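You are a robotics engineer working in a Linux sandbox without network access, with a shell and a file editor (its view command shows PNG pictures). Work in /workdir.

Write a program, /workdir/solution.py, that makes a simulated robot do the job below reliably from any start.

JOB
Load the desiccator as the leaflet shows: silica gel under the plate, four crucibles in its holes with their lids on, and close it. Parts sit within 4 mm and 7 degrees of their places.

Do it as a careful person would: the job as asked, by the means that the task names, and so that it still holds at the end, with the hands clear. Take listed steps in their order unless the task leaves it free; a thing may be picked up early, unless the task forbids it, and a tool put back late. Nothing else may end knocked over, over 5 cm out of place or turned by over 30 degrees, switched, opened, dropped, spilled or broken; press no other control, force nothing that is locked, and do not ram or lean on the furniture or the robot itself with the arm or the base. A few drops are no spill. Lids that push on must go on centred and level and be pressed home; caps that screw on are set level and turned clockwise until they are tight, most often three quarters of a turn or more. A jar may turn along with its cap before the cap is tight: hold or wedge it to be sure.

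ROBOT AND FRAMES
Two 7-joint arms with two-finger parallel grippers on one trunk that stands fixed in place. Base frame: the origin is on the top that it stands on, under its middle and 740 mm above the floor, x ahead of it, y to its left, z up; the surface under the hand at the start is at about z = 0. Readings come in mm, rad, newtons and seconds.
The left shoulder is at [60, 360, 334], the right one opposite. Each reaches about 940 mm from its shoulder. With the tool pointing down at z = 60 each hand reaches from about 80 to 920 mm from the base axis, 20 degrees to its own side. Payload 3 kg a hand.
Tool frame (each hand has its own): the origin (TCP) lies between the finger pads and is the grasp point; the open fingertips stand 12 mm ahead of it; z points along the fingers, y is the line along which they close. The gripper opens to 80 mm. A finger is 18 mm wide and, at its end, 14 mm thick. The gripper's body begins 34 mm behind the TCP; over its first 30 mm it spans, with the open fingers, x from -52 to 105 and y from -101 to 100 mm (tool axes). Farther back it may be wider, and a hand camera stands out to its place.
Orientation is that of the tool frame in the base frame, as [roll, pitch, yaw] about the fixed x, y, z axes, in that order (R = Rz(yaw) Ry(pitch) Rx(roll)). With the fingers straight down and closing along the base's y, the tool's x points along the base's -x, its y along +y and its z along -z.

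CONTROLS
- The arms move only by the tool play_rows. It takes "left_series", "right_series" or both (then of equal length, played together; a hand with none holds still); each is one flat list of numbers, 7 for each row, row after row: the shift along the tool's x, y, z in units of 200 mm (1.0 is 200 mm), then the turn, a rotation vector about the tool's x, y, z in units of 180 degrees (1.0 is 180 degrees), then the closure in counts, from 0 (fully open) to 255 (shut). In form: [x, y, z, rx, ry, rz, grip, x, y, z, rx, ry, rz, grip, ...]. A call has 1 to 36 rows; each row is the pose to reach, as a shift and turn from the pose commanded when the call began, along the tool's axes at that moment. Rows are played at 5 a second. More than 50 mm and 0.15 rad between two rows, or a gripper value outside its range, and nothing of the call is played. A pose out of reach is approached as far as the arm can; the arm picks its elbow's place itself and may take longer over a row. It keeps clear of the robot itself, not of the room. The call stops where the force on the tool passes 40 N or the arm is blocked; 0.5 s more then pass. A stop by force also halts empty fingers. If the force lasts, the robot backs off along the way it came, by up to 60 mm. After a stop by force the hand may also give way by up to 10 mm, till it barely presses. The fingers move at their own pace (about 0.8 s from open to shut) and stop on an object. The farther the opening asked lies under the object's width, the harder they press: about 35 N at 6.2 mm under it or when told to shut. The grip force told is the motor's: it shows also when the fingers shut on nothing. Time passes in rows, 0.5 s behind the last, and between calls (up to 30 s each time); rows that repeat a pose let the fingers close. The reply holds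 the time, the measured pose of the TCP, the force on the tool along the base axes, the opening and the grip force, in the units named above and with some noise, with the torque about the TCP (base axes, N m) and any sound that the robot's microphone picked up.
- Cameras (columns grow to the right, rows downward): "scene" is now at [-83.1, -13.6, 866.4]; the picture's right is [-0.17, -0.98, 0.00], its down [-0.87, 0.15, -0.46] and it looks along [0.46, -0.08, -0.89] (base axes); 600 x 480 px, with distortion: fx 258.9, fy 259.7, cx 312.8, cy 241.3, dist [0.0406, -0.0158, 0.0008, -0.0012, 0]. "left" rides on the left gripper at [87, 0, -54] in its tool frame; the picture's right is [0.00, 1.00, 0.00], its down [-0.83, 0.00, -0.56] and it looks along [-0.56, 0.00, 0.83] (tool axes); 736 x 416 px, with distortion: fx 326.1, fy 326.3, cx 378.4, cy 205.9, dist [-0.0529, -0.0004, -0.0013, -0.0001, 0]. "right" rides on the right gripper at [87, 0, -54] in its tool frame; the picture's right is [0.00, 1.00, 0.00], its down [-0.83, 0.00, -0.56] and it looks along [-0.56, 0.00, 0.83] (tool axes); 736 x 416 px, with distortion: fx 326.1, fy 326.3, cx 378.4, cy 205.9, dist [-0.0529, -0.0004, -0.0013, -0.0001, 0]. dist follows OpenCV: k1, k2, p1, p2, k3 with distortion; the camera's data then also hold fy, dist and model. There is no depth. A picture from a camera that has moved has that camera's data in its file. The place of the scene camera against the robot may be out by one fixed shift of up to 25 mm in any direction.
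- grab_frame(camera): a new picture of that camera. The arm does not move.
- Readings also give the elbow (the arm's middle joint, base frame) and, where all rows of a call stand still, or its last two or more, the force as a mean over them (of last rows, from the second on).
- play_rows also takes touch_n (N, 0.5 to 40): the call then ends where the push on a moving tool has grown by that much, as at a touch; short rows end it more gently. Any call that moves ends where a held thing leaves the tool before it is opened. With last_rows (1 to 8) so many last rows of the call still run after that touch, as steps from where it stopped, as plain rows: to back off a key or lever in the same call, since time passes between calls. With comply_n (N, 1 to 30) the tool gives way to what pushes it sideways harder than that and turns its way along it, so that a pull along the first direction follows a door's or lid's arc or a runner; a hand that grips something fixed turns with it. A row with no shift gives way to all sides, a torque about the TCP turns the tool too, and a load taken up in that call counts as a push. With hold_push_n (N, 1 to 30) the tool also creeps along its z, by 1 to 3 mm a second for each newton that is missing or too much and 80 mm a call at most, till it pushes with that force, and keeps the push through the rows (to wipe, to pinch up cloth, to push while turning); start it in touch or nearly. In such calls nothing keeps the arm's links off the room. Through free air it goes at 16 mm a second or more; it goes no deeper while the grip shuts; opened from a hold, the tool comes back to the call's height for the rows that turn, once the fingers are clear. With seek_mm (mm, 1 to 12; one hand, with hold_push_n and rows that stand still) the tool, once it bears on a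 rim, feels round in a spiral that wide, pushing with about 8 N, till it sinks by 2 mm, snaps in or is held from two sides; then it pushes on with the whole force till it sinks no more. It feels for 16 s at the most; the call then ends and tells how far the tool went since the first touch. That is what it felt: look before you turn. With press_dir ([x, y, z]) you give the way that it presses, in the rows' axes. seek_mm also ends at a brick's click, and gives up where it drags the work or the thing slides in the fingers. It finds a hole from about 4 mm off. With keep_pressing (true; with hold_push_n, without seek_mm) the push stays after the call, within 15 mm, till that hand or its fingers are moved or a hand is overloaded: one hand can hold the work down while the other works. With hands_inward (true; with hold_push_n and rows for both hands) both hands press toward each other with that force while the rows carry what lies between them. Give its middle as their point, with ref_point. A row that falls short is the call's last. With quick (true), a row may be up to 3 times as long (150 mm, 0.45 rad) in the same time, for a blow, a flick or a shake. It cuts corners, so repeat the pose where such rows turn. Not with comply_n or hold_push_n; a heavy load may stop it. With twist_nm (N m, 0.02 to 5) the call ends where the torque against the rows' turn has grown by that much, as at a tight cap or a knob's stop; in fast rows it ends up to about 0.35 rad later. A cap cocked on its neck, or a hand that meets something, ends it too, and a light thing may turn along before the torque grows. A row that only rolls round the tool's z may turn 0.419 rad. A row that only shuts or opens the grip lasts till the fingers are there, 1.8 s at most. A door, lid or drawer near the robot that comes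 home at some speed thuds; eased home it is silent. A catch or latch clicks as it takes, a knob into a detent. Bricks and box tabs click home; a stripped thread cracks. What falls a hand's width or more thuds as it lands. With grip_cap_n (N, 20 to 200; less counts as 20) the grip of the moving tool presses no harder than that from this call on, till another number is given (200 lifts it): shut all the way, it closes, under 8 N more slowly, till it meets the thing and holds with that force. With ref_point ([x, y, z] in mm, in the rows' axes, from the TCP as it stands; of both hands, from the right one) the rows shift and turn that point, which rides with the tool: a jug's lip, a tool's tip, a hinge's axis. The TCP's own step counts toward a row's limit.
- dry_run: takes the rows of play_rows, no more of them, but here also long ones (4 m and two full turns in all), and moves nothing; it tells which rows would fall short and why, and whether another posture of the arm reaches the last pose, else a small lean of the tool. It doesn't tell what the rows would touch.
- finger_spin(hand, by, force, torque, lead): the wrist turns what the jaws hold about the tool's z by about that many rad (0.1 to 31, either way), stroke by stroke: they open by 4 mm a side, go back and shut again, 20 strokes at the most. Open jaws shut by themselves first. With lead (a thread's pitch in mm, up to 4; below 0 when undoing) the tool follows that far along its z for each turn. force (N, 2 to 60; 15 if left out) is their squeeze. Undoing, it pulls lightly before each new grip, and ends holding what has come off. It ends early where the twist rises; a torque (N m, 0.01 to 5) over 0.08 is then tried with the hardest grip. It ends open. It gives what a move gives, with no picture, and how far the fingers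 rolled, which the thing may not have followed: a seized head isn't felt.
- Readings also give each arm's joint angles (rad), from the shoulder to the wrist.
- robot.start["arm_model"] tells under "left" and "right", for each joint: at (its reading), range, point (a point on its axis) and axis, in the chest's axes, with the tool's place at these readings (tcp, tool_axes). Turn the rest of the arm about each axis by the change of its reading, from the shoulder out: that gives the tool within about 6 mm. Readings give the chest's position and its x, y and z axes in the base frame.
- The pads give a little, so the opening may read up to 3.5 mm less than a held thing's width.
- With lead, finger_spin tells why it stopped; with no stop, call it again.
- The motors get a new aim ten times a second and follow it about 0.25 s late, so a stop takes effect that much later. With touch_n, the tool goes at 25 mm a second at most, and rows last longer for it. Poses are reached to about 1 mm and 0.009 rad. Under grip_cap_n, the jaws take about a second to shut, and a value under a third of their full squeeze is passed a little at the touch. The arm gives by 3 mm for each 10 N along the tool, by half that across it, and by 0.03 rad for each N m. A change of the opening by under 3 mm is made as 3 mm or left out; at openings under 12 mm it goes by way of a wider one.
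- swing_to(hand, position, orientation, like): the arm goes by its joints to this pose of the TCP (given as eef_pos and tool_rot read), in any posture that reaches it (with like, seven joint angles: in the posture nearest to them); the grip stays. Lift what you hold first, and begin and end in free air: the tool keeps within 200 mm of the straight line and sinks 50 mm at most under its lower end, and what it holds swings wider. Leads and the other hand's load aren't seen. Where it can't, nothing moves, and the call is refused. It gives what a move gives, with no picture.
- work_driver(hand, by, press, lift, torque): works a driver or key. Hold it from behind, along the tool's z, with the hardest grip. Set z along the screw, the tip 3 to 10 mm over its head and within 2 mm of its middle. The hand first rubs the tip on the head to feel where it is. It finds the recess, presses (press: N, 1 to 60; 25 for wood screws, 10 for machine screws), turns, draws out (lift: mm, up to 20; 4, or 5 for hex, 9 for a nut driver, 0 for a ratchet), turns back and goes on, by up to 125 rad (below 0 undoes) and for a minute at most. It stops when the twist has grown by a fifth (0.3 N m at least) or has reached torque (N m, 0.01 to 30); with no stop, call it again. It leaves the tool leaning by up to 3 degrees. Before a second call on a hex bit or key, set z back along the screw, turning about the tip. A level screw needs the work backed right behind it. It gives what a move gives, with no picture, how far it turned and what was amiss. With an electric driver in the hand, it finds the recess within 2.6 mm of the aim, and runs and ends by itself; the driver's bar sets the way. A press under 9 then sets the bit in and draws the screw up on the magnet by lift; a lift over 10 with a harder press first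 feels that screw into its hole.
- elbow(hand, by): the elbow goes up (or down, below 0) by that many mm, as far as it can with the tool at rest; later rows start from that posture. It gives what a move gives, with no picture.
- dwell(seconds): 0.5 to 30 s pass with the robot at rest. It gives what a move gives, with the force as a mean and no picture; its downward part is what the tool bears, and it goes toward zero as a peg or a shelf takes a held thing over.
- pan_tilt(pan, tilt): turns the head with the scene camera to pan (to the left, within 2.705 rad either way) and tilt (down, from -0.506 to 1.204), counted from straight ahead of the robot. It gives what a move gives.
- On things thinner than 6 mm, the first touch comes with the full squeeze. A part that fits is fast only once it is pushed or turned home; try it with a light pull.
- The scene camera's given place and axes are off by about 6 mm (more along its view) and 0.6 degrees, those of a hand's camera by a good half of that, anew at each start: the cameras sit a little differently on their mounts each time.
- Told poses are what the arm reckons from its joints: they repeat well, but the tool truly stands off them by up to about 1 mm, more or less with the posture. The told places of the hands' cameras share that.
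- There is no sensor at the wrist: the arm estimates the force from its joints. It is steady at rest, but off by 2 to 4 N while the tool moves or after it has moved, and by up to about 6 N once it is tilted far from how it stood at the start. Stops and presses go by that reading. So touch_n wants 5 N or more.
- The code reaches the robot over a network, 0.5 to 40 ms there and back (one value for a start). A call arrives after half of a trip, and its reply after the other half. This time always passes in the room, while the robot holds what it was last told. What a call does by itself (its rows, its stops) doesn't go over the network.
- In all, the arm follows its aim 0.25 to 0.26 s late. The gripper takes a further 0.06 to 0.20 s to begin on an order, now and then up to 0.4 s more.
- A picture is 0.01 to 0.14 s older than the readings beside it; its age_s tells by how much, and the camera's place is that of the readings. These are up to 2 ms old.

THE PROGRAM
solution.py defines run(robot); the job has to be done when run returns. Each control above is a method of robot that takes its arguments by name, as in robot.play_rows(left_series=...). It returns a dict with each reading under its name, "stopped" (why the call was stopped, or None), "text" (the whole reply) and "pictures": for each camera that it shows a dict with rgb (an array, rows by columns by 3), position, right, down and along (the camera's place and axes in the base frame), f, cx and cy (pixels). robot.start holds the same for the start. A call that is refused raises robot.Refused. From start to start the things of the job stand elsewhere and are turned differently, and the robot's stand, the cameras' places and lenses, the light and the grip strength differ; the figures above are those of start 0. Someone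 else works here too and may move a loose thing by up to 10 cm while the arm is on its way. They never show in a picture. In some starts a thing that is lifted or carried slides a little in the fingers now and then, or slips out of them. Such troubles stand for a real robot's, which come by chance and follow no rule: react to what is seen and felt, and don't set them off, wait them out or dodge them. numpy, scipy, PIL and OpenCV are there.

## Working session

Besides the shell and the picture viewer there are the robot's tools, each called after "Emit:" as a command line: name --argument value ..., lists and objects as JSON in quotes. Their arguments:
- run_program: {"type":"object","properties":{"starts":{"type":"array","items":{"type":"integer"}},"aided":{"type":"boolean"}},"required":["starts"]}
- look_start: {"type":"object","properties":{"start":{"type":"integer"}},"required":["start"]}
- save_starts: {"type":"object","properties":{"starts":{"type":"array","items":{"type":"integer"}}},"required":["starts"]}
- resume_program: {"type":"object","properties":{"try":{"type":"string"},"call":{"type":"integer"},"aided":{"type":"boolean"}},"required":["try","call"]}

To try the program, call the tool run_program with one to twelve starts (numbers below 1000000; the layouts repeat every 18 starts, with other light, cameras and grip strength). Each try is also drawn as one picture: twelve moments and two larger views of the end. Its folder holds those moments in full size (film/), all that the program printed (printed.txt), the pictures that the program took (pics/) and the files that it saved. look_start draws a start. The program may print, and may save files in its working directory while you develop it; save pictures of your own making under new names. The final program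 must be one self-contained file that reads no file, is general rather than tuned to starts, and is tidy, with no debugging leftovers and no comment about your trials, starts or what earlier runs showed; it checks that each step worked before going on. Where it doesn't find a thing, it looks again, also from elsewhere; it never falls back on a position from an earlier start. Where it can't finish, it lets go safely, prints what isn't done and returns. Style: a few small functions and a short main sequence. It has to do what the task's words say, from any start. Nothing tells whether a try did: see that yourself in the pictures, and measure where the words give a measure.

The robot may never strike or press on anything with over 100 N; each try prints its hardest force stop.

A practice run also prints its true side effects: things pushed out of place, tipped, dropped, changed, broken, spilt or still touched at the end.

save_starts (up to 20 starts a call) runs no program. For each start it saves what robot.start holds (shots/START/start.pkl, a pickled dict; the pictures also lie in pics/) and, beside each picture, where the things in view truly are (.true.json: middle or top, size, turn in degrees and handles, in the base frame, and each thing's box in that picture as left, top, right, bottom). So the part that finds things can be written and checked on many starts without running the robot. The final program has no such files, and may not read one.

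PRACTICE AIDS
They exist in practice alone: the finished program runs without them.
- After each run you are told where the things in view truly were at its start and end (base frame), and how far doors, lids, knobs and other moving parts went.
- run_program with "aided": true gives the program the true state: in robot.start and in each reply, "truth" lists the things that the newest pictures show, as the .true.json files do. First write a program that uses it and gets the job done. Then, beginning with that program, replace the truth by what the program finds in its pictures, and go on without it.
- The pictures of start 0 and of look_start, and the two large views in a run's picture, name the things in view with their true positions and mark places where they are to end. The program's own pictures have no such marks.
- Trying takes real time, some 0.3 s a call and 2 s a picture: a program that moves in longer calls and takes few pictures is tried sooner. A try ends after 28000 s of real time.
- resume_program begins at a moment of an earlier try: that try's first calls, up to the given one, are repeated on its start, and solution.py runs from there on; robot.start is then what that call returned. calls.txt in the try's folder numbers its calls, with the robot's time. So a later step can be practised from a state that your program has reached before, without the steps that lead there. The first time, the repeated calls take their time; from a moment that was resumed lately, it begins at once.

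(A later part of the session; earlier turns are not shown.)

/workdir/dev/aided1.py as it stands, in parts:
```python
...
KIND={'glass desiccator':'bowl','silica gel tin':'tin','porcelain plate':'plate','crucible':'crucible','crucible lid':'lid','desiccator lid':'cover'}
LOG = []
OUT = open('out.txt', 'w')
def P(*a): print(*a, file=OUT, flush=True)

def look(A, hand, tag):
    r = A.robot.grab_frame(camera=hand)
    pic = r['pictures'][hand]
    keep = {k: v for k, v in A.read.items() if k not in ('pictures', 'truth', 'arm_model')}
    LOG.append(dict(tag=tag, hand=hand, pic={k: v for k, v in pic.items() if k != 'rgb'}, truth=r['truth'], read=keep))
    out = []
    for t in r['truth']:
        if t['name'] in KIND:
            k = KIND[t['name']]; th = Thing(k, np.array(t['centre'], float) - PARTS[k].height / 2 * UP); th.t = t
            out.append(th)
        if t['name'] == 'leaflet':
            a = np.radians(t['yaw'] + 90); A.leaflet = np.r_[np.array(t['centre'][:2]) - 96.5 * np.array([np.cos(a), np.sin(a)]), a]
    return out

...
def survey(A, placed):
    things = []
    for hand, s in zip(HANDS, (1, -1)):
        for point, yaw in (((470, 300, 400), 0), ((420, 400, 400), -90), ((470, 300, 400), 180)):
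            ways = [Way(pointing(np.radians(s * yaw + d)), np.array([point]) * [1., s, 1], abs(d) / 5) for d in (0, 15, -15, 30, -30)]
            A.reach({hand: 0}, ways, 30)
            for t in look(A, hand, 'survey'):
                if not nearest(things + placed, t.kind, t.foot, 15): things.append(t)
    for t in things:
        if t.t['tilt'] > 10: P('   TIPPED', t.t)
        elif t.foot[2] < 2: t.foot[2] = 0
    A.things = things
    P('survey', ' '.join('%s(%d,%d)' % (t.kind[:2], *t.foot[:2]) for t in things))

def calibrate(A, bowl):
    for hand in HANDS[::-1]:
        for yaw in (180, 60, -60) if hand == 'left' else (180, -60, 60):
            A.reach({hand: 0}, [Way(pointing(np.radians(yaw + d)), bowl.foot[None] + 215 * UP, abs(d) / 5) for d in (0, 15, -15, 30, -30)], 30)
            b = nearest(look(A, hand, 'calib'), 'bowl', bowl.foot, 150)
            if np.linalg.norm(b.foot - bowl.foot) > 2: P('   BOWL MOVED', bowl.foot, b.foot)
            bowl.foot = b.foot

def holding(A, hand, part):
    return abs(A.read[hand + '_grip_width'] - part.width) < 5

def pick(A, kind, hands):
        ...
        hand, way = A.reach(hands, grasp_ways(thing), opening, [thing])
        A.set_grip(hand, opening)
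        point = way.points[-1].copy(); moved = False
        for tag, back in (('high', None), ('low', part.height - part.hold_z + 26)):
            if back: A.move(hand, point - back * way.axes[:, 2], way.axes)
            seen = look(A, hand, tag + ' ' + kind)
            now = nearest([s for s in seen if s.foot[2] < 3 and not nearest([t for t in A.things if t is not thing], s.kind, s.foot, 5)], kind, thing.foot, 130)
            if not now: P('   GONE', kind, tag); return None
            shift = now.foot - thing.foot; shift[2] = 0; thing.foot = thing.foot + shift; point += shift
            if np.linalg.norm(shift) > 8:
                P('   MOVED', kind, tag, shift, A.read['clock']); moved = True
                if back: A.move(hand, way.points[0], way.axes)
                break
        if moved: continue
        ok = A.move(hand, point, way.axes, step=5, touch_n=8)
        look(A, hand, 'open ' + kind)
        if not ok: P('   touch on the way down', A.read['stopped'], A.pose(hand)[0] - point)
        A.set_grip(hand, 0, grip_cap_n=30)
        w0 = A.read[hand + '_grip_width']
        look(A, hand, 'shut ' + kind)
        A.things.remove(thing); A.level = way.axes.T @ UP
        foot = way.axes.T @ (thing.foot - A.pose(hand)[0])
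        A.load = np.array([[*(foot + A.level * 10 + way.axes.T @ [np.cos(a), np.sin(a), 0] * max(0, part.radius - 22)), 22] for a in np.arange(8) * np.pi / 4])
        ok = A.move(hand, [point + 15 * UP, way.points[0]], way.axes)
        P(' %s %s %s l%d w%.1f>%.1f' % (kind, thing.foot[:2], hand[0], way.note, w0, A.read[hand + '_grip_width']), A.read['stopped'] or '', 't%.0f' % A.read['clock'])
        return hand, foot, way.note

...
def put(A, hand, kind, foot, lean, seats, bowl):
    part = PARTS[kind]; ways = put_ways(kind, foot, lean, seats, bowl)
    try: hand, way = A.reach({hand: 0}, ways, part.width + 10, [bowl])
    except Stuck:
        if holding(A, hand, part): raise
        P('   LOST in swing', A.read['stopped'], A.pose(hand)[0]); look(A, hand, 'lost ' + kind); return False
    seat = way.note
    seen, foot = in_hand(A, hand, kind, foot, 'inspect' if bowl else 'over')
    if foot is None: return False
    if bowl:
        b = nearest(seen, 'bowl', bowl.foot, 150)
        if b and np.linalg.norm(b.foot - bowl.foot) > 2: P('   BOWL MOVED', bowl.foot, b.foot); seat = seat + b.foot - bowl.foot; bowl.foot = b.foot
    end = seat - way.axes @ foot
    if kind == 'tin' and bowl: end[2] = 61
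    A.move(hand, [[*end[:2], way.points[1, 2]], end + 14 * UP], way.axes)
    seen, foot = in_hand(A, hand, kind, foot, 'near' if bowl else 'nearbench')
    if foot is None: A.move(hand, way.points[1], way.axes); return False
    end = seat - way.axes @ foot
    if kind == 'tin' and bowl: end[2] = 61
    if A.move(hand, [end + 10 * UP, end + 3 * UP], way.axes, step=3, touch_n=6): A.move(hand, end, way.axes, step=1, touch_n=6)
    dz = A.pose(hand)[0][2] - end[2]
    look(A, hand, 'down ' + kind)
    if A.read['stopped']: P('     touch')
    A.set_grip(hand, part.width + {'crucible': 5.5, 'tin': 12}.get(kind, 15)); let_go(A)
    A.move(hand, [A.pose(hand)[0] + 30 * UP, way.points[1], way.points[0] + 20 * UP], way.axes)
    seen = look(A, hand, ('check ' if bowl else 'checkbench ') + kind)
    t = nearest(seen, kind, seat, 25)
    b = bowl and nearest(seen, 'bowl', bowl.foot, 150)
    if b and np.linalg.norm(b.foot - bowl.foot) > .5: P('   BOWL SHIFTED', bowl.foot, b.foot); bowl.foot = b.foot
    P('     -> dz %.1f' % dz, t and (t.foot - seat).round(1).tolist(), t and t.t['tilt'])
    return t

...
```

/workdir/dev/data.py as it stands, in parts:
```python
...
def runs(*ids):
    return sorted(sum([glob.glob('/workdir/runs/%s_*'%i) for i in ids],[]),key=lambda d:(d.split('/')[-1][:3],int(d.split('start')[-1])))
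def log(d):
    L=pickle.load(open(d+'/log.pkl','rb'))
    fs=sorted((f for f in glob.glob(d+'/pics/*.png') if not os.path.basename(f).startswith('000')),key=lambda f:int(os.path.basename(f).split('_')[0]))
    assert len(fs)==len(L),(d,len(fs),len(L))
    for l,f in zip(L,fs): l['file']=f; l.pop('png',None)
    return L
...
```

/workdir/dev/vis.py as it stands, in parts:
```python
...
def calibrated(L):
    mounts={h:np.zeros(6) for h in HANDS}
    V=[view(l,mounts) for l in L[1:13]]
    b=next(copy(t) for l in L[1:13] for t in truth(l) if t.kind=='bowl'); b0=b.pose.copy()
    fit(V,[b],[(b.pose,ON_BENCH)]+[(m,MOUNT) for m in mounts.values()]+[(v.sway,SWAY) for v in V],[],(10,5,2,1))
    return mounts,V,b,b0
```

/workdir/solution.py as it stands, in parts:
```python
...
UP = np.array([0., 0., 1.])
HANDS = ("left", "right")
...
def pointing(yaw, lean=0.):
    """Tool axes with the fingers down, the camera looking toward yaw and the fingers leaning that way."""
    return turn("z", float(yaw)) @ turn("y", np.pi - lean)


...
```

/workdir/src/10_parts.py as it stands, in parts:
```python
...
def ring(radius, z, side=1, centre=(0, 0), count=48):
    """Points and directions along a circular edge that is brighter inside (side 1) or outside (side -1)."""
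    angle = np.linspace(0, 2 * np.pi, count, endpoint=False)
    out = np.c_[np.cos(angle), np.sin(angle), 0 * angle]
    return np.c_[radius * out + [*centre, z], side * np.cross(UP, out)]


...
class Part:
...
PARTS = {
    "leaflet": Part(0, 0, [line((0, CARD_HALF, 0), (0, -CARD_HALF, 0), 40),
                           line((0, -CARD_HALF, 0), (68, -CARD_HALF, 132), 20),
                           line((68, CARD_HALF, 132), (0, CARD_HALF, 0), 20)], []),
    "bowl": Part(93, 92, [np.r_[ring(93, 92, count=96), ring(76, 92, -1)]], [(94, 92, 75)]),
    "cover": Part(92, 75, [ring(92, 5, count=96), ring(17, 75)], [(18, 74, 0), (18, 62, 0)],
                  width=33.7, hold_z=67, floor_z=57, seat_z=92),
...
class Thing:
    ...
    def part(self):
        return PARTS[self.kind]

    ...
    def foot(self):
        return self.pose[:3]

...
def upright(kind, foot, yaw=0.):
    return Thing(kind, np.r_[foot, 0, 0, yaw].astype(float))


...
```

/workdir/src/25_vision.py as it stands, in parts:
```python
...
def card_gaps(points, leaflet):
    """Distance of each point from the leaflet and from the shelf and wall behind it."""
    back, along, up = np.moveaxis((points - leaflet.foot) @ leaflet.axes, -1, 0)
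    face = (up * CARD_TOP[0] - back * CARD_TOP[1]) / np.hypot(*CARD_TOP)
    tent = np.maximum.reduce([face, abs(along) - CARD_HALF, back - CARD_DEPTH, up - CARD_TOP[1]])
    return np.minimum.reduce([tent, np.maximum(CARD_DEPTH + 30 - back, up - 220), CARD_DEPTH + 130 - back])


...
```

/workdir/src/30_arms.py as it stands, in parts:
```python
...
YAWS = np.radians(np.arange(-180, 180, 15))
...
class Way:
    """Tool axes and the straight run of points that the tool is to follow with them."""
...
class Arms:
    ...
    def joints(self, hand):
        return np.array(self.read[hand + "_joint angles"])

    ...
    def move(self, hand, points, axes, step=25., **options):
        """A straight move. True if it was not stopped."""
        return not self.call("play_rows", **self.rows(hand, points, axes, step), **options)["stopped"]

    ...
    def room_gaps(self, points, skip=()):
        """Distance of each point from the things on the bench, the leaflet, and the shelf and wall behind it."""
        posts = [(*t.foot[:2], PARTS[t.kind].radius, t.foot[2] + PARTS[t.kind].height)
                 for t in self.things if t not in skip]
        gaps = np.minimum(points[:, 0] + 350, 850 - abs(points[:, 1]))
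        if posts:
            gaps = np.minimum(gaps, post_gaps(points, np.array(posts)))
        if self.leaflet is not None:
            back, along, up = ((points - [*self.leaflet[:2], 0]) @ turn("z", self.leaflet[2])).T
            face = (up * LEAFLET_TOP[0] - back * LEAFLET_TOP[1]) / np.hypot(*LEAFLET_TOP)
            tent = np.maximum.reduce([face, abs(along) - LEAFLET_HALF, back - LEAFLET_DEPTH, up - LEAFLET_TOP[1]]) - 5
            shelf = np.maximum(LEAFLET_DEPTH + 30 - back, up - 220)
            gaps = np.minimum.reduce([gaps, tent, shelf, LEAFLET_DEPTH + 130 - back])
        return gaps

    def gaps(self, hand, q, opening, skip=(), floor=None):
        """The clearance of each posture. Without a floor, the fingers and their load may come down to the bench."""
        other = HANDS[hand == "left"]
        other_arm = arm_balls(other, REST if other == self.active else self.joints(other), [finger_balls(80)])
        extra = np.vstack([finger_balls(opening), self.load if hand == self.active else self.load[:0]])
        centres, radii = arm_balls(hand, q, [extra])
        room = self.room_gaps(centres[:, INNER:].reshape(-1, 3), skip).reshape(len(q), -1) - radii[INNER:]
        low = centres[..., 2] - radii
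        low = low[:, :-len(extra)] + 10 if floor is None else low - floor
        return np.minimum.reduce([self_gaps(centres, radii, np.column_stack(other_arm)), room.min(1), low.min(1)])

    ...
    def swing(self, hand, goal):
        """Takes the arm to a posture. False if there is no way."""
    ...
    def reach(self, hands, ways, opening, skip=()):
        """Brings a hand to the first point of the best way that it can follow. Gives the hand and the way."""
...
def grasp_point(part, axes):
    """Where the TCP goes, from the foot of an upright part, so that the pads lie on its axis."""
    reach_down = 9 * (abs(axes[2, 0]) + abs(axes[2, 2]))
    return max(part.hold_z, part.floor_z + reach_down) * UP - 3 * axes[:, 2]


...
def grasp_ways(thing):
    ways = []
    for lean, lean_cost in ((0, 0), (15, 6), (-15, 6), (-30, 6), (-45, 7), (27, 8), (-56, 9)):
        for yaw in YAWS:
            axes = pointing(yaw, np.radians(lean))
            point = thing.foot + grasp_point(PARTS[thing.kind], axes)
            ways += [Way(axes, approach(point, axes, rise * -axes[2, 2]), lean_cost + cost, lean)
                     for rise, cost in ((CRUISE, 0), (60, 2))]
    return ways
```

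View /tmp/a.png

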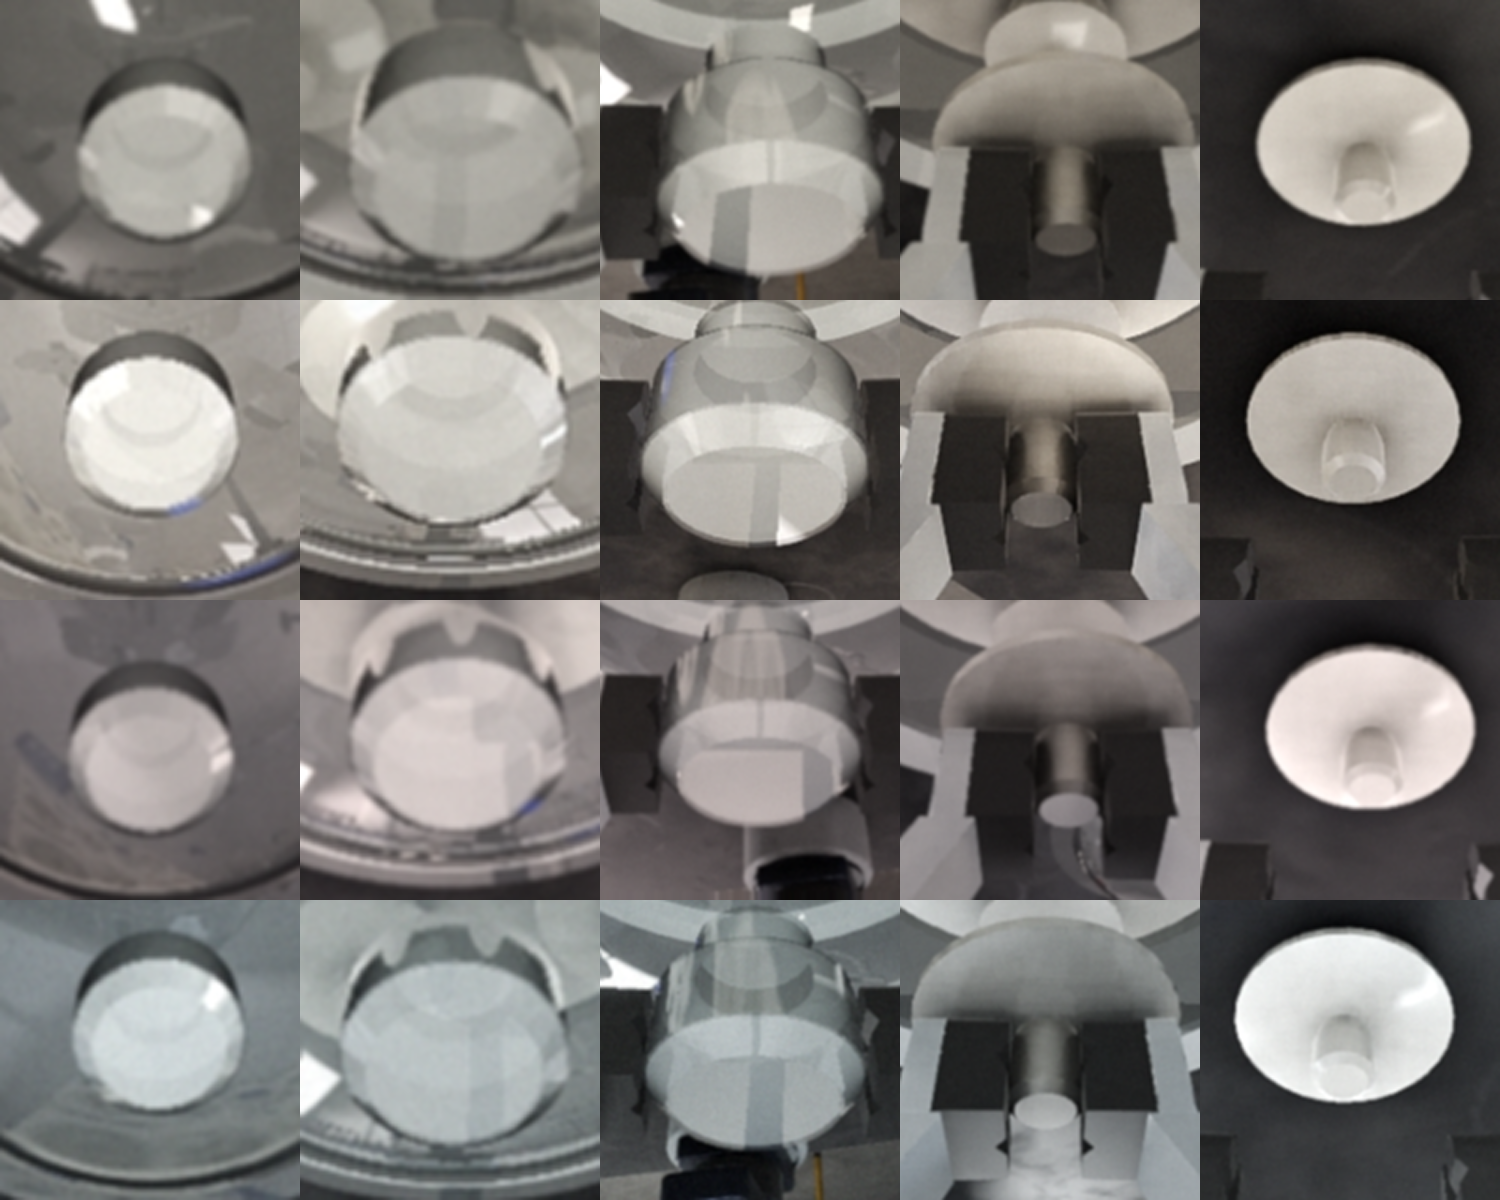

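```bash
cd /workdir; python - <<'EOF'
s=open('src/10_parts.py').read()
s=s.replace("ring(93, 92, count=96), ring(76, 92, -1)","ring(93.7, 92, count=96), ring(76.3, 92, -1)")
s=s.replace("[ring(92, 5, count=96), ring(17, 75)]","[ring(93.7, 6, count=96), ring(17, 70)]")
s=s.replace('"cover": Part(92, 75','"cover": Part(93, 75')
open('src/10_parts.py','w').write(s)
s=open('src/30_arms.py').read()
a=s.index("        if self.leaflet is not None:"); b=s.index("    def gaps(")
s=s[:a]+"""        return np.minimum(gaps, card_gaps(points, self.leaflet) - 5) if self.leaflet else gaps

"""+s[b:]
s=s.replace("PARTS[t.kind].radius, t.foot[2] + PARTS[t.kind].height)\n                 for t in self.things if t not in skip]","t.part.radius, t.foot[2] + t.part.height) for t in self.things if t not in skip]")
s=s.replace("grasp_point(PARTS[thing.kind], axes)","grasp_point(thing.part, axes)")
open('src/30_arms.py','w').write(s)

s=open('dev/aided1.py').read()
s=s.replace("Thing(k, np.array(t['centre'], float) - PARTS[k].height / 2 * UP)","upright(k, np.array(t['centre'], float) - PARTS[k].height / 2 * UP)")
s=s.replace("A.leaflet = np.r_[np.array(t['centre'][:2]) - 96.5 * np.array([np.cos(a), np.sin(a)]), a]","A.leaflet = upright('leaflet', np.r_[np.array(t['centre'][:2]) - 96.5 * np.array([np.cos(a), np.sin(a)]), 0], a)")
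s=s.replace("bowl.foot = ","bowl.foot[:] = ").replace("thing.foot = thing","thing.foot[:] = thing")
s=s.replace("((470, 300, 400), 0), ((420, 400, 400), -90), ((470, 300, 400), 180)","((400, 300, 400), 0), ((420, 420, 400), -90), ((520, 300, 400), 180)")
a=s.index("def calibrate"); b=s.index("def holding")
s=s[:a]+'''def calibrate(A, bowl):
    for hand in HANDS[::-1]:
        A.reach({hand: 0}, [Way(pointing(y), bowl.foot[None] + 225 * UP) for y in YAWS], 30)
        q = A.joints(hand)
        for q7 in (-2.8, -.8, 1.2):
            q[6] = q7
            if not A.swing(hand, q): P('no roll')
            look(A, hand, 'calib')

'''+s[b:]
s=s.replace("""    seat = way.note
""","""    seat = way.note
    if bowl:
        A.move(hand, way.points[0] * [1, 1, 0] + 240 * UP, way.axes); look(A, hand, 'above ' + kind); A.move(hand, way.points[0], way.axes)
        size = {'plate': [1.5, 2, 2.5, 3][int(bowl.foot[0]) % 4], 'crucible': 1 + COUNT[0] % 4, 'lid': 1.5 + COUNT[0] % 4, 'cover': 2}.get(kind, 0); COUNT[0] += 1
        a = np.random.default_rng(int(bowl.foot[0]) + COUNT[0]).uniform(0, 6.28); off = size * np.array([np.cos(a), np.sin(a), 0]); seat = seat + off; P('   off', size, off @ way.axes)
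    else: off = 0
""")
s=s.replace("t and (t.foot - seat).round(1)","t and (t.foot - seat + off).round(1)").replace("LOG = []","LOG = []; COUNT = [0]")
s=s.replace("    look(A, hand, 'down ' + kind)\n","")
s=s.replace("        look(A, hand, 'shut ' + kind)\n","")
s=s.replace("""        P(' %s %s %s l%d""","""        look(A, hand, 'lifted ' + kind)
        P(' %s %s %s l%d""")
open('dev/aided2.py','w').write(s)
EOF
cat src/*.py dev/aided2.py > solution.py; python -c "import solution"; rm -f out.txt
```

```text
(no output)
```

Emit:
run_program --starts '[19,29,30,33,35,20]' --aided true

```text
start 19: the program ran to its end; ended at 201 s after 187 calls; force stops 2, the hardest at 45 N; side effects: none; picture: runs/016_start19/film.png
truly, at the start (base frame, mm): glass desiccator middle [367.0, -39.0, 46.0], turned 97.0 degrees; silica gel tin middle [150.0, 70.0, 12.0], turned 70.0 degrees; porcelain plate middle [463.0, 191.0, 24.0], turned 123.0 degrees; crucible middle [188.0, 157.0, 19.0], turned 2.0 degrees; crucible lid middle [177.0, -99.0, 12.0], turned -138.0 degrees; crucible middle [272.0, 311.0, 19.0], turned -144.0 degrees; crucible lid middle [304.0, -482.0, 12.0], turned -14.0 degrees; crucible middle [481.0, 349.0, 19.0], turned 78.0 degrees; crucible lid middle [198.0, -270.0, 12.0], turned 66.0 degrees; crucible middle [459.0, 417.0, 19.0], turned -11.0 degrees; crucible lid middle [322.0, -263.0, 12.0], turned -85.0 degrees; desiccator lid middle [455.0, -265.0, 38.0], turned 90.0 degrees; leaflet middle [694.0, -118.0, 133.0], turned -86.0 degrees; bottle cap middle [925.0, -492.0, 197.0], turned -102.0 degrees; reagent bottle middle [925.0, -492.0, 139.0], turned -102.0 degrees; reagent bottle middle [934.0, -597.0, 154.0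], turned -80.0 degrees
truly, at the end (base frame, mm): glass desiccator middle [369.0, -53.0, 46.0], turned 99.0 degrees; silica gel tin middle [370.0, -50.0, 18.0], turned 161.0 degrees; porcelain plate middle [368.0, -51.0, 89.0], turned 126.0 degrees; crucible middle [325.0, -51.0, 66.0], turned -154.0 degrees; crucible lid middle [177.0, -99.0, 12.0], turned -138.0 degrees; crucible middle [360.0, -99.0, 94.0], turned 133.0 degrees; crucible lid middle [304.0, -482.0, 12.0], turned -14.0 degrees; crucible middle [481.0, 349.0, 19.0], turned 78.0 degrees; crucible lid middle [198.0, -270.0, 12.0], turned 66.0 degrees; crucible middle [459.0, 417.0, 19.0], turned -11.0 degrees; crucible lid middle [322.0, -263.0, 12.0], turned -85.0 degrees; desiccator lid middle [455.0, -265.0, 38.0], turned 90.0 degrees; leaflet middle [694.0, -118.0, 133.0], turned -86.0 degrees

start 29: the program ran to its end; ended at 451 s after 410 calls; force stops 0; side effects: none; picture: runs/016_start29/film.png
truly, at the start (base frame, mm): glass desiccator middle [345.0, -96.0, 46.0], turned 83.0 degrees; silica gel tin middle [100.0, 142.0, 12.0], turned 41.0 degrees; porcelain plate middle [429.0, 123.0, 24.0], turned 95.0 degrees; crucible middle [543.0, -52.0, 19.0], turned -83.0 degrees; crucible lid middle [168.0, -150.0, 12.0], turned 164.0 degrees; crucible middle [361.0, 258.0, 19.0], turned -60.0 degrees; crucible lid middle [283.0, -314.0, 12.0], turned 126.0 degrees; crucible middle [524.0, 310.0, 19.0], turned -97.0 degrees; crucible lid middle [237.0, -509.0, 12.0], turned -2.0 degrees; crucible middle [264.0, 74.0, 19.0], turned 102.0 degrees; crucible lid middle [208.0, -356.0, 12.0], turned 104.0 degrees; desiccator lid middle [455.0, -322.0, 38.0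], turned 90.0 degrees; leaflet middle [702.0, -81.0, 133.0], turned -91.0 degrees
truly, at the end (base frame, mm): glass desiccator middle [343.0, -94.0, 46.0], turned 81.0 degrees; porcelain plate middle [343.0, -92.0, 66.0], turned 94.0 degrees; crucible middle [307.0, -61.0, 51.0], turned -94.0 degrees; crucible lid middle [311.0, -65.0, 78.0], turned 93.0 degrees; crucible middle [312.0, -127.0, 51.0], turned -172.0 degrees; crucible lid middle [311.0, -132.0, 79.0], turned 148.0 degrees; crucible lid middle [374.0, -59.0, 75.0], turned -102.0 degrees; crucible middle [374.0, -56.0, 51.0], turned 3.0 degrees; crucible lid middle [380.0, -123.0, 75.0], turned 155.0 degrees; desiccator lid middle [341.0, -95.0, 130.0], turned 90.0 degrees

start 30: the program ran to its end; ended at 507 s after 445 calls; force stops 0; side effects: none; picture: runs/016_start30/film.png
truly, at the start (base frame, mm): glass desiccator middle [346.0, -177.0, 46.0], turned 89.0 degrees; silica gel tin middle [162.0, -122.0, 12.0], turned -89.0 degrees; porcelain plate middle [488.0, 23.0, 24.0], turned 90.0 degrees; crucible middle [213.0, 18.0, 19.0], turned 24.0 degrees; crucible middle [337.0, -26.0, 19.0], turned 45.0 degrees; crucible lid middle [471.0, -592.0, 12.0], turned 176.0 degrees; crucible middle [165.0, 214.0, 19.0], turned 67.0 degrees; crucible lid middle [315.0, -482.0, 12.0], turned -119.0 degrees; crucible middle [579.0, 146.0, 19.0], turned 171.0 degrees; crucible lid middle [226.0, -322.0, 12.0], turned 8.0 degrees; desiccator lid middle [457.0, -385.0, 38.0], turned 177.0 degrees; leaflet middle [713.0, -124.0, 133.0], turned -92.0 degrees
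truly, at the end (base frame, mm): glass desiccator middle [346.0, -172.0, 46.0], turned 85.0 degrees; porcelain plate middle [346.0, -173.0, 66.0], turned 83.0 degrees; crucible middle [317.0, -136.0, 50.0], turned -119.0 degrees; crucible lid middle [379.0, -139.0, 78.0], turned -140.0 degrees; crucible middle [383.0, -144.0, 51.0], turned -115.0 degrees; crucible lid middle [315.0, -141.0, 79.0], turned 160.0 degrees; crucible middle [375.0, -209.0, 50.0], turned 46.0 degrees; crucible lid middle [379.0, -207.0, 78.0], turned -45.0 degrees; crucible middle [309.0, -202.0, 51.0], turned 106.0 degrees; crucible lid middle [309.0, -206.0, 79.0], turned -125.0 degrees; desiccator lid middle [345.0, -170.0, 130.0], turned 147.0 degrees

start 33: the program ran to its end; ended at 463 s after 399 calls; force stops 0; side effects: none; picture: runs/016_start33/film.png
truly, at the start (base frame, mm): glass desiccator middle [285.0, -141.0, 46.0], turned 91.0 degrees; silica gel tin middle [101.0, -50.0, 12.0], turned -52.0 degrees; porcelain plate middle [379.0, 54.0, 24.0], turned 93.0 degrees; crucible middle [251.0, 135.0, 19.0], turned -114.0 degrees; crucible lid middle [125.0, -148.0, 12.0], turned -136.0 degrees; crucible middle [600.0, 167.0, 19.0], turned 48.0 degrees; crucible lid middle [303.0, -547.0, 12.0], turned 118.0 degrees; crucible middle [338.0, 281.0, 19.0], turned -19.0 degrees; crucible lid middle [216.0, -335.0, 12.0], turned 97.0 degrees; crucible middle [132.0, 120.0, 19.0], turned 36.0 degrees; desiccator lid middle [391.0, -375.0, 38.0], turned 75.0 degrees; leaflet middle [644.0, -144.0, 133.0], turned -87.0 degrees
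truly, at the end (base frame, mm): glass desiccator middle [286.0, -141.0, 46.0], turned 91.0 degrees; porcelain plate middle [285.0, -141.0, 66.0], turned 133.0 degrees; crucible lid middle [238.0, -144.0, 78.0], turned -107.0 degrees; crucible lid middle [281.0, -190.0, 79.0], turned 176.0 degrees; crucible lid middle [333.0, -143.0, 75.0], turned 55.0 degrees; crucible middle [287.0, -94.0, 51.0], turned -39.0 degrees; crucible lid middle [236.0, 618.0, 12.0], turned -146.0 degrees; desiccator lid middle [391.0, -375.0, 38.0], turned 75.0 degrees

start 35: the program ran to its end; ended at 399 s after 373 calls; force stops 0; side effects: none; picture: runs/016_start35/film.png
truly, at the start (base frame, mm): glass desiccator middle [358.0, -78.0, 46.0], turned -13.0 degrees; silica gel tin middle [148.0, 134.0, 12.0], turned -87.0 degrees; porcelain plate middle [500.0, 209.0, 24.0], turned -92.0 degrees; crucible middle [350.0, 434.0, 19.0], turned 79.0 degrees; crucible lid middle [85.0, -210.0, 12.0], turned 30.0 degrees; crucible middle [315.0, 353.0, 19.0], turned -3.0 degrees; crucible lid middle [525.0, -55.0, 12.0], turned -51.0 degrees; crucible middle [194.0, 273.0, 19.0], turned 164.0 degrees; crucible lid middle [135.0, -119.0, 12.0], turned -87.0 degrees; crucible middle [588.0, 378.0, 19.0], turned 139.0 degrees; crucible lid middle [348.0, -468.0, 12.0], turned -148.0 degrees; desiccator lid middle [555.0, -445.0, 38.0], turned -180.0 degrees; leaflet middle [706.0, 26.0, 133.0], turned -94.0 degrees
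truly, at the end (base frame, mm): glass desiccator middle [360.0, -79.0, 46.0], turned -11.0 degrees; porcelain plate middle [360.0, -79.0, 66.0], turned -91.0 degrees; crucible middle [327.0, -45.0, 51.0], turned 140.0 degrees; crucible lid middle [326.0, -112.0, 75.0], turned -179.0 degrees; crucible middle [392.0, -113.0, 51.0], turned 13.0 degrees; crucible lid middle [392.0, -111.0, 75.0], turned -126.0 degrees; crucible lid middle [393.0, -43.0, 78.0], turned -24.0 degrees; crucible middle [394.0, -46.0, 50.0], turned -159.0 degrees; crucible lid middle [328.0, -47.0, 75.0], turned -147.0 degrees; desiccator lid middle [360.0, -76.0, 130.0], turned -179.0 degrees

start 20: the program ran to its end; ended at 391 s after 373 calls; force stops 0; side effects: none; picture: runs/016_start20/film.png
truly, at the start (base frame, mm): glass desiccator middle [496.0, -159.0, 46.0], turned -68.0 degrees; silica gel tin middle [484.0, 73.0, 12.0], turned -78.0 degrees; porcelain plate middle [258.0, 101.0, 24.0], turned -169.0 degrees; crucible middle [213.0, -77.0, 19.0], turned 138.0 degrees; crucible lid middle [674.0, -97.0, 12.0], turned 159.0 degrees; crucible middle [123.0, 130.0, 19.0], turned 94.0 degrees; crucible lid middle [803.0, 170.0, 12.0], turned -53.0 degrees; crucible middle [125.0, -206.0, 19.0], turned 123.0 degrees; crucible lid middle [777.0, -197.0, 12.0], turned -26.0 degrees; crucible middle [96.0, -107.0, 19.0], turned -120.0 degrees; crucible lid middle [811.0, -44.0, 12.0], turned 173.0 degrees; desiccator lid middle [653.0, 81.0, 38.0], turned 180.0 degrees; leaflet middle [412.0, 353.0, 133.0], turned -3.0 degrees
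truly, at the end (base frame, mm): glass desiccator middle [496.0, -160.0, 46.0], turned -67.0 degrees; porcelain plate middle [497.0, -160.0, 66.0], turned -172.0 degrees; crucible middle [469.0, -198.0, 51.0], turned 25.0 degrees; crucible lid middle [468.0, -197.0, 75.0], turned 156.0 degrees; crucible middle [535.0, -188.0, 51.0], turned 135.0 degrees; crucible lid middle [539.0, -187.0, 75.0], turned -149.0 degrees; crucible middle [525.0, -122.0, 50.0], turned 76.0 degrees; crucible lid middle [524.0, -122.0, 75.0], turned 45.0 degrees; crucible middle [459.0, -132.0, 51.0], turned 59.0 degrees; crucible lid middle [458.0, -132.0, 75.0], turned -40.0 degrees; desiccator lid middle [496.0, -158.0, 130.0], turned 180.0 degrees
```

```bash
cd /workdir; for d in runs/016_*; do echo == $d; grep -v '^survey' $d/out.txt | cut -c1-130 | tr '\n' '|' | sed 's/| \([a-z]\)/\n\1/g; s/  */ /g'; echo; done
```

```text
== runs/016_start19
 tin [150. 70.] r l0 w57.0>57.0 t77| off 0 [0. 0. 0.]| -> dz 0.1 [1.0, 1.0, 0.5] 0
plate [463. 191.] r l0 w17.3>17.3 t102| off 3 [ 1.6 2.5 -0. ]| SLID plate near [ 2.2 5.3 -7.3] tilt 24 w 21.4| touch| BOWL SHIFTED [367. -39. 0.] [369. -49. 0.]| -> dz 24.6 [2.0, -7.0, 24.5] 24
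crucible [188. 157.] r l0 w38.6>38.6 t122| off 3 [ 0.2 -3. -0. ]| STOP play_rows stopped in row 6 (right hand): the force on the tool passed its limit at 40 N (the reading [324.8 -37.3 90.8] 1| SLID crucible near [-0.1 -1. -2.4] tilt 2 w 38.2| touch| BOWL SHIFTED [369. -49. 0.] [368. -50. 0.]| -> dz 26.6 [0.6, -9.4, 15.5] 27
crucible [272. 311.] r l0 w38.4>38.4 t148| off 4 [ 4. 0.3 -0. ]| STOP play_rows stopped in row 6 (right hand): the force on the tool passed its limit at 45 N (the reading [358.5 -90.4 111. ] 1| SLID crucible near [ 5.3 0.6 -1.7] tilt 19 w 38.2| touch| BOWL SHIFTED [368. -50. 0.] [369. -53. 0.]| -> dz 46.7 None None| TIPPED {'name': 'crucible', 'centre': [360.0, -99.0, 94.0], 'size': [39.0, 39.0, 37.0], 'yaw': 133.0, 'tilt': 22, 'foot_top_z':|STUCK tipped|real 202|
== runs/016_start20
 tin [484. 73.] l l0 w57.0>57.0 t68| off 0 [0. 0. 0.]| -> dz -0.3 [-1.0, 1.0, 0.5] 0
plate [258. 101.] r l0 w17.8>17.8 t99| off 1.5 [ 0.6 1.4 -0. ]| -> dz 0.4 [1.0, -1.0, 0.5] 0
crucible [213. -77.] l l0 w37.8>37.8 t128| off 3 [-0.7 -2.9 0. ]| BOWL SHIFTED [ 496. -159. 0.] [ 496. -160. 0.]| -> dz 0.5 [2.3, -2.0, 0.5] 0
crucible [123. 130.] r l0 w38.6>38.6 t162| off 4 [-2.1 3.4 0. ]| -> dz 0.7 [-3.0, -1.7, 0.5] 2
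crucible [ 125. -206.] l l0 w37.8>37.8 t194| off 1 [ 0.5 0.8 -0. ]| touch| -> dz 16.4 [-5.3, -5.0, 8.5] 32
crucible [ 96. -107.] l l0 w37.4>37.4 t215| off 2 [-0.2 2. 0. ]| -> dz 0.4 [1.0, 1.7, 0.5] 1
lid [674. -97.] l l0 w10.6>10.6 t240| off 3.5 [ 0.1 3.5 -0. ]| -> dz 0.1 [-2.7, 2.0, 0.3] 0
lid [803. 170.] l l0 w10.7>10.7 t267| off 4.5 [ 3.5 -2.8 -0. ]| touch| -> dz 3.6 [3.0, -0.7, 0.3] 6
lid [ 777. -197.] r l0 w10.9>10.9 t299| off 1.5 [-0.5 1.4 0. ]| -> dz 0.7 [0.7, -1.0, 0.3] 3
lid [811. -44.] r l-30 w10.6>10.6 t325| -> dz -0.4 [0.0, 1.0, 0.0] 0
lid [400. 41.] r l0 w10.7>10.7 t345| off 2.5 [ 2. 1.5 -0. ]| -> dz 0.6 [-0.0, 1.7, 0.3] 0
cover [653. 81.] r l0 w33.6>33.6 t375| off 2 [-0.7 -1.9 0. ]| -> dz -0.0 [-0.0, 2.0, 0.5] 0|real 434|
== runs/016_start29
 tin [100. 142.] r l0 w57.2>57.2 t76| off 0 [0. 0. 0.]| -> dz 0.7 [0.0, 0.0, 0.5] 0
plate [429. 123.] r l0 w17.6>17.6 t101| off 2 [-0.9 -1.8 0. ]| -> dz 0.1 [-1.0, 2.0, 0.5] 0
crucible [543. -52.] l l0 w38.2>38.2 t132| off 3 [ 1.3 2.7 -0. ]| BOWL SHIFTED [345. -96. 0.] [345. -94. 0.]| -> dz 1.0 [1.0, 3.8, 0.5] 1
crucible [361. 258.] r l0 w38.9>38.9 t160| off 4 [-0.8 3.9 0. ]| BOWL SHIFTED [345. -94. 0.] [343. -94. 0.]| -> dz 0.7 [-4.8, 3.0, 0.5] 1
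crucible [524. 310.] l l0 w38.2>38.2 t196| off 1 [-0.4 -0.9 0. ]| touch| -> dz 16.4 [-4.0, -0.8, -0.5] 0
crucible [264. 74.] r l0 w38.5>38.5 t225| off 2 [ 0.4 -2. -0. ]| -> dz 0.9 [-0.2, 2.0, 0.5] 0
lid [ 168. -150.] l l0 w10.8>10.8 t265| off 3.5 [-3.5 0.2 0. ]| touch| -> dz 4.7 [3.0, -1.2, 3.3] 9
lid [ 283. -314.] l l0 w10.8>10.8 t290| off 4.5 [ 4.5 -0.2 -0. ]| touch| -> dz 5.3 [-2.8, -2.0, 4.3] 10| MOVED lid low [ 47. -36. 0.] 311.9| MOVED lid high [ 16. -14. 0.] 321.4
lid [ 271. -406.] l l-30 w10.8>10.8 t330| -> dz 0.6 [0.0, 0.0, 0.0] 0
lid [440. 120.] l l0 w10.8>10.8 t359| off 1.5 [-1.2 -1. 0. ]| -> dz 0.2 [-0.0, 1.2, 0.3] 1
lid [ 237. -509.] r l-30 w10.8>10.8 t388| -> dz 0.2 [0.0, -1.0, 0.0] 0
lid [440. 119.] r l0 w10.8>10.8 t411| off 2.5 [-1.5 2. 0. ]| -> dz 1.1 [-0.2, -1.0, 0.3] 2
cover [ 455. -322.] r l0 w33.8>33.5 t434| off 2 [-1.1 1.7 0. ]| -> dz 0.5 [-2.0, -1.0, 0.5] 0|real 465|
== runs/016_start30
 MOVED tin low [ 32. -51. 0.] 72.4| MOVED tin high [ 15. -25. 0.] 85.1
tin [ 209. -198.] l l-30 w56.6>56.6 t103| SLID tin over [-0.4 0.4 2.3] tilt 1 w 56.2| -> dz 0.4 [-1.0, 1.0, 0.5] 0
tin [319. 161.] r l0 w56.2>56.2 t130| off 0 [0. 0. 0.]| SLID tin inspect [1.3 1.5 6. ] tilt 0 w 56.2| -> dz -0.3 [1.0, 0.0, 0.5] 0
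plate [488. 23.] l l0 w17.1>17.1 t164| off 2.5 [-0.1 -2.5 0. ]| SLID plate near [-3. -0. -1.1] tilt 10 w 17.5| touch| BOWL SHIFTED [ 346. -177. 0.] [ 344. -175. 0.]| -> dz 2.4 [0.0, 3.0, 0.5] 0
crucible [213. 18.] l l0 w38.0>38.0 t191| off 3 [ 2.5 1.7 -0. ]| BOWL SHIFTED [ 344. -175. 0.] [ 344. -172. 0.]| -> dz 0.9 [0.2, 5.8, -0.5] 0
crucible [579. 146.] l l0 w38.0>38.0 t221| off 4 [-3.4 2.1 0. ]| SLID crucible near [-0.8 -0.6 -0.4] tilt 3 w 37.6| touch| -> dz 16.3 [-6.8, 8.2, 8.5] 36
crucible [165. 214.] r l0 w38.4>38.4 t250| off 1 [-1. -0.1 0. ]| SLID crucible inspect [ 0.9 -0.2 0.1] tilt 4 w 37.6| SLID crucible near [ 0.5 -0. -1.3] tilt 5 w 37.6| touch| -> dz 16.4 [-3.2, 2.2, 0.5] 3
crucible [337. -26.] l l-30 w38.8>38.8 t277| SLID crucible nearbench [-0.2 1.8 -0.3] tilt 3 w 38.4| touch| -> dz 0.8 [0.0, -1.0, 0.5] 0
crucible [400. 79.] l l0 w38.4>38.4 t300| off 2 [ 0.3 2. -0. ]| BOWL SHIFTED [ 344. -172. 0.] [ 346. -172. 0.]| -> dz -0.1 [3.8, -2.2, 0.5] 3
lid [ 471. -592.] r l0 w10.6>10.6 t333| off 3.5 [ 3. 1.8 -0. ]| touch| -> dz 5.0 [2.2, -0.2, 4.3] 17
lid [ 226. -322.] l l0 w10.6>10.6 t363| off 4.5 [ 4.5 0.2 -0. ]| SLID lid near [-0. -0. -0.] tilt 4 w 10.6| touch| -> dz 6.6 [-3.8, 1.2, 4.3] 17
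lid [ 315. -482.] r l0 w10.6>10.6 t397| off 1.5 [-0.8 -1.3 0. ]| touch| -> dz 5.2 [-0.2, 0.2, 3.3] 12
lid [ 87. -475.] r l-56 w10.6>10.6 t425| -> dz -0.1 [0.0, 1.0, 0.0] 0
lid [400. 81.] l l0 w10.6>10.6 t460| off 2.5 [ 1.4 -2.1 -0. ]| touch| -> dz 3.9 [-0.2, 1.8, 3.3] 5
cover [ 457. -385.] r l0 w33.4>33.4 t490| off 2 [-1.7 -1.1 0. ]| -> dz 0.4 [-1.0, 2.0, 0.5] 0|real 533|
== runs/016_start33
 tin [101. -50.] l l15 w57.2>57.2 t82| -> dz -0.2 [0.0, 0.0, 0.5] 0
tin [520. 320.] l l0 w56.7>56.7 t102| off 0 [0. 0. 0.]| -> dz 0.8 [-1.0, -2.0, 0.5] 0
plate [379. 54.] l l0 w17.7>17.7 t128| off 2 [ 1.6 1.3 -0. ]| SLID plate near [ 1.1 0. -0.4] tilt 5 w 17.7| BOWL SHIFTED [ 285. -141. 0.] [ 287. -142. 0.]| -> dz -0.1 [-0.0, -2.0, 0.5] 0
crucible [600. 167.] l l0 w38.5>38.5 t155| off 3 [ 2.4 1.8 -0. ]| touch| BOWL SHIFTED [ 287. -142. 0.] [ 285. -141. 0.]| -> dz 3.7 [-1.0, 3.2, 0.5] 3
crucible [251. 135.] l l0 w38.2>38.2 t182| off 4 [ 3.3 -2.3 -0. ]| touch| -> dz 16.5 [-5.2, 4.0, 8.5] 33
crucible [338. 281.] r l0 w38.0>38.0 t220| off 1 [ 0.8 0.6 -0. ]| SLID crucible inspect [2. 0. 0.5] tilt 0 w 38.0| -> dz 0.7 [0.0, 0.8, 0.5] 1
crucible [132. 120.] r l0 w38.5>38.5 t247| off 2 [-1.9 -0.7 0. ]| BOWL SHIFTED [ 285. -141. 0.] [ 286. -141. 0.]| -> dz 0.1 [1.2, 2.0, 0.5] 0
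lid [ 125. -148.] l l0 w10.9>10.9 t278| off 3.5 [ 1.2 -3.3 -0. ]| touch| -> dz 4.2 [-0.0, -1.8, 3.3] 12
lid [ 303. -547.] r l0 w10.9>10.9 t309| off 4.5 [ 3.6 2.7 -0. ]| touch| -> dz 7.0 [-3.2, -0.0, 4.3] 15
lid [ 216. -335.] l l15 w10.7>10.7 t350| -> dz -0.2 [-1.0, -1.0, 0.0] 0
lid [359. 79.] l l0 w10.9>10.9 t374| off 1.5 [ 0.9 -1.2 -0. ]| -> dz 0.3 [1.0, 0.8, 0.3] 0
lid [ 167. -427.] r l-56 w10.7>10.7 t404| STOP swing_to stopped (right hand): the held thing left the tool; the commanded pose is now the measured [342.7 27.4 252.6] 41| LOST lid over 0.0 [362.5 80.9 125.3] [(array([ 238., -144., 66.]), 12), (array([ 281., -190., 67.]), 15), (array([ 333., -| TIPPED {'name': 'crucible lid', 'centre': [236.0, 618.0, 12.0], 'size': [44.0, 44.0, 24.0], 'yaw': -146.0, 'tilt': 138, 'foot_t|STUCK tipped|real 481|
== runs/016_start35
 tin [148. 134.] r l0 w57.0>57.0 t74| off 0 [0. 0. 0.]| -> dz -0.1 [0.0, 1.0, 0.5] 0
plate [500. 209.] r l0 w17.4>17.4 t98| off 2.5 [ 2.4 0.5 -0. ]| SLID plate near [ 1.9 -0.3 -0.1] tilt 10 w 17.4| touch| BOWL SHIFTED [358. -78. 0.] [362. -80. 0.]| -> dz 1.8 [3.0, -1.0, 0.5] 0
crucible [315. 353.] r l0 w37.6>37.6 t122| off 3 [ 2.2 2. -0. ]| SLID crucible inspect [-0.1 -1.6 -1.2] tilt 6 w 37.4| SLID crucible near [0.7 0.3 0.2] tilt 6 w 37.4| -> dz 1.1 [0.8, -2.8, 0.5] 6
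crucible [588. 378.] l l0 w37.8>37.8 t154| off 4 [ 4. -0.5 -0. ]| SLID crucible inspect [-0.9 -1.1 -0.6] tilt 4 w 37.4| SLID crucible near [ 0.3 -1.2 -1.1] tilt 5 w 37.4| touch| -> dz 17.7 [2.8, -6.2, 8.5] 34
crucible [350. 434.] l l0 w37.8>37.8 t181| off 1 [ 1. 0. -0.]| touch| BOWL SHIFTED [362. -80. 0.] [361. -79. 0.]| -> dz 0.9 [-1.8, 0.8, 0.5] 1
crucible [194. 273.] r l0 w38.5>38.5 t210| off 2 [-0. 2. 0.]| SLID crucible inspect [-0.1 0.3 -0.1] tilt 3 w 38.3| SLID crucible near [ 0.3 -1. -0.7] tilt 4 w 37.8| touch| BOWL SHIFTED [361. -79. 0.] [360. -79. 0.]| -> dz 0.6 [-1.8, 1.2, 0.5] 3
lid [525. -55.] r l0 w10.8>10.8 t238| off 3.5 [-3.5 -0. 0. ]| -> dz 0.7 [-3.2, 2.2, 0.3] 0
lid [ 135. -119.] l l0 w11.0>11.0 t267| off 4.5 [ 1.4 -4.3 -0. ]| touch| -> dz 5.6 [-1.2, 2.8, 3.3] 10
lid [ 348. -468.] r l0 w11.0>11.0 t296| off 1.5 [-1.3 -0.7 0. ]| -> dz 0.6 [0.2, -1.2, 0.3] 1
lid [ 85. -210.] l l15 w10.8>10.8 t326| -> dz -0.1 [1.0, -1.0, 0.0] 0
lid [401. 159.] l l0 w11.0>11.0 t348| off 2.5 [ 0.7 -2.4 -0. ]| SLID lid inspect [ 0.4 -0.1 6.2] tilt 0 w 10.6| touch| -> dz 5.8 [-1.8, -0.8, 0.3] 2
cover [ 555. -445.] r l0 w33.7>33.7 t385| off 2 [-1.4 -1.5 0. ]| -> dz 0.3 [0.0, 3.0, 0.5] 0|real 439|
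```

```bash
cd /workdir; cat > /tmp/t2.py <<'EOF'
import sys,time; sys.path.insert(0,'/workdir/dev')
import vis
from vis import *
M=[]
for d in runs('016'):
    L=log(d)
    mounts,V,b,b0=calibrated(L); M+=list(mounts.values())
    print(d,(b.pose-b0)[:2],*[np.r_[m[:3],np.degrees(m[3:])] for m in mounts.values()])
    for k in (6,9):
        print('   ',*[v.told@v.sway[:3] for v in V[k:k+3]],*[np.degrees(v.told@v.sway[3:]) for v in V[k:k+3]], [round(v.l['read'][v.l['hand']+'_joint angles'][0],2) for v in V[k:k+3]])
print(np.mean(M,0))
EOF
python /tmp/t2.py
```

```text
/workdir/runs/016_start19 [-0.1   0.41] [-2.38  0.76  1.91 -0.48 -0.01  0.21] [-3.96 -0.73  3.57  0.63  0.17  0.11]
    [0.47 0.14 0.16] [ 0.52 -0.02  0.06] [ 0.42 -0.15  0.21] [-0.   -0.02  0.  ] [ 0.   -0.02 -0.01] [-0.01 -0.03  0.  ] [0.63, 0.56, 0.56]
    [-0.23  0.13 -0.15] [-0.43  0.15 -0.17] [-0.4   0.04  0.06] [-0.  0.  0.] [ 0.    0.01 -0.01] [0.   0.01 0.  ] [1.09, 1.05, 1.02]
/workdir/runs/016_start20 [-0.   -0.75] [-4.16 -1.87  0.29 -0.01  0.15  0.1 ] [ 2.22  3.13 -0.27 -0.18  0.14  0.13]
    [0.6  0.19 0.09] [0.46 0.01 0.2 ] [0.53 0.23 0.08] [ 0.   -0.01 -0.  ] [ 0.01 -0.01 -0.01] [ 0.01 -0.02  0.01] [0.78, 0.68, 0.59]
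    [-0.68 -0.27  0.12] [-0.81 -0.2  -0.31] [-0.69 -0.3  -0.27] [-0.01  0.04  0.01] [-0.    0.04 -0.01] [-0.01  0.03 -0.  ] [0.88, 0.9, 0.92]
/workdir/runs/016_start29 [-0.88  0.7 ] [ 5.93  0.63 -5.9  -0.3   0.46  0.17] [ 4.28 -0.01  2.22 -0.19 -0.01 -0.42]
    [ 0.07 -0.43  0.05] [-0.03 -0.27  0.04] [-0.14 -0.42 -0.02] [-0.01 -0.    0.01] [-0. -0. -0.] [-0.01  0.   -0.01] [0.68, 0.64, 0.62]
    [0.01 0.43 0.18] [0.04 0.5  0.05] [0.04 0.4  0.35] [ 0.02  0.01 -0.  ] [ 0.01 -0.   -0.  ] [ 0.02 -0.02  0.01] [0.74, 0.82, 0.79]
/workdir/runs/016_start30 [-0.13  0.48] [ 0.09  3.15  0.07 -0.37 -0.19 -0.46] [-0.69 -4.65 -1.69 -0.05  0.3  -0.15]
    [ 0.15 -0.22 -0.06] [-0.17 -0.31  0.3 ] [ 0.01 -0.1   0.3 ] [-0.01  0.    0.  ] [ 0.    0.01 -0.  ] [-0.01 -0.   -0.  ] [-0.47, -0.51, -0.47]
    [0.14 0.22 0.05] [-0.2   0.35 -0.04] [-0.03  0.61 -0.01] [ 0.01 -0.   -0.  ] [ 0.01  0.   -0.  ] [ 0.02 -0.    0.01] [0.9, 1.01, 1.01]
/workdir/runs/016_start33 [ 0.48 -0.59] [ 0.16  0.95  3.59  0.02 -0.07 -0.07] [-0.29  0.67  3.85 -0.16  0.29 -0.17]
    [0.33 0.65 0.22] [ 0.27  0.42 -0.08] [ 0.34  0.34 -0.2 ] [ 0.01 -0.01  0.  ] [ 0.01 -0.01 -0.01] [ 0.01 -0.01  0.  ] [1.89, 1.9, 1.88]
    [ 0.29 -0.42 -0.13] [ 0.01 -0.71 -0.15] [ 0.15 -0.41 -0.41] [-0.02 -0.01  0.  ] [-0.03 -0.    0.  ] [-0.02  0.   -0.01] [0.94, 1.03, 1.01]
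/workdir/runs/016_start35 [ 0.13 -0.82] [ 1.54  0.27  2.86 -0.17 -0.21 -0.09] [ 1.68 -0.32  7.12  0.01  0.3   0.2 ]
    [0.72 0.63 0.22] [ 0.75  0.53 -0.2 ] [ 0.48  0.39 -0.35] [ 0.02 -0.02 -0.  ] [ 0.01 -0.02 -0.01] [ 0.02 -0.01  0.01] [0.82, 0.79, 0.79]
    [-0.34 -0.48 -0.28] [-0.37 -0.4  -0.23] [-0.45 -0.46 -0.28] [-0.02  0.01  0.01] [-0.01  0.01 -0.  ] [-0.01  0.02 -0.  ] [0.89, 0.93, 0.98]
[ 0.37  0.17  1.47 -0.    0.   -0.  ]
```

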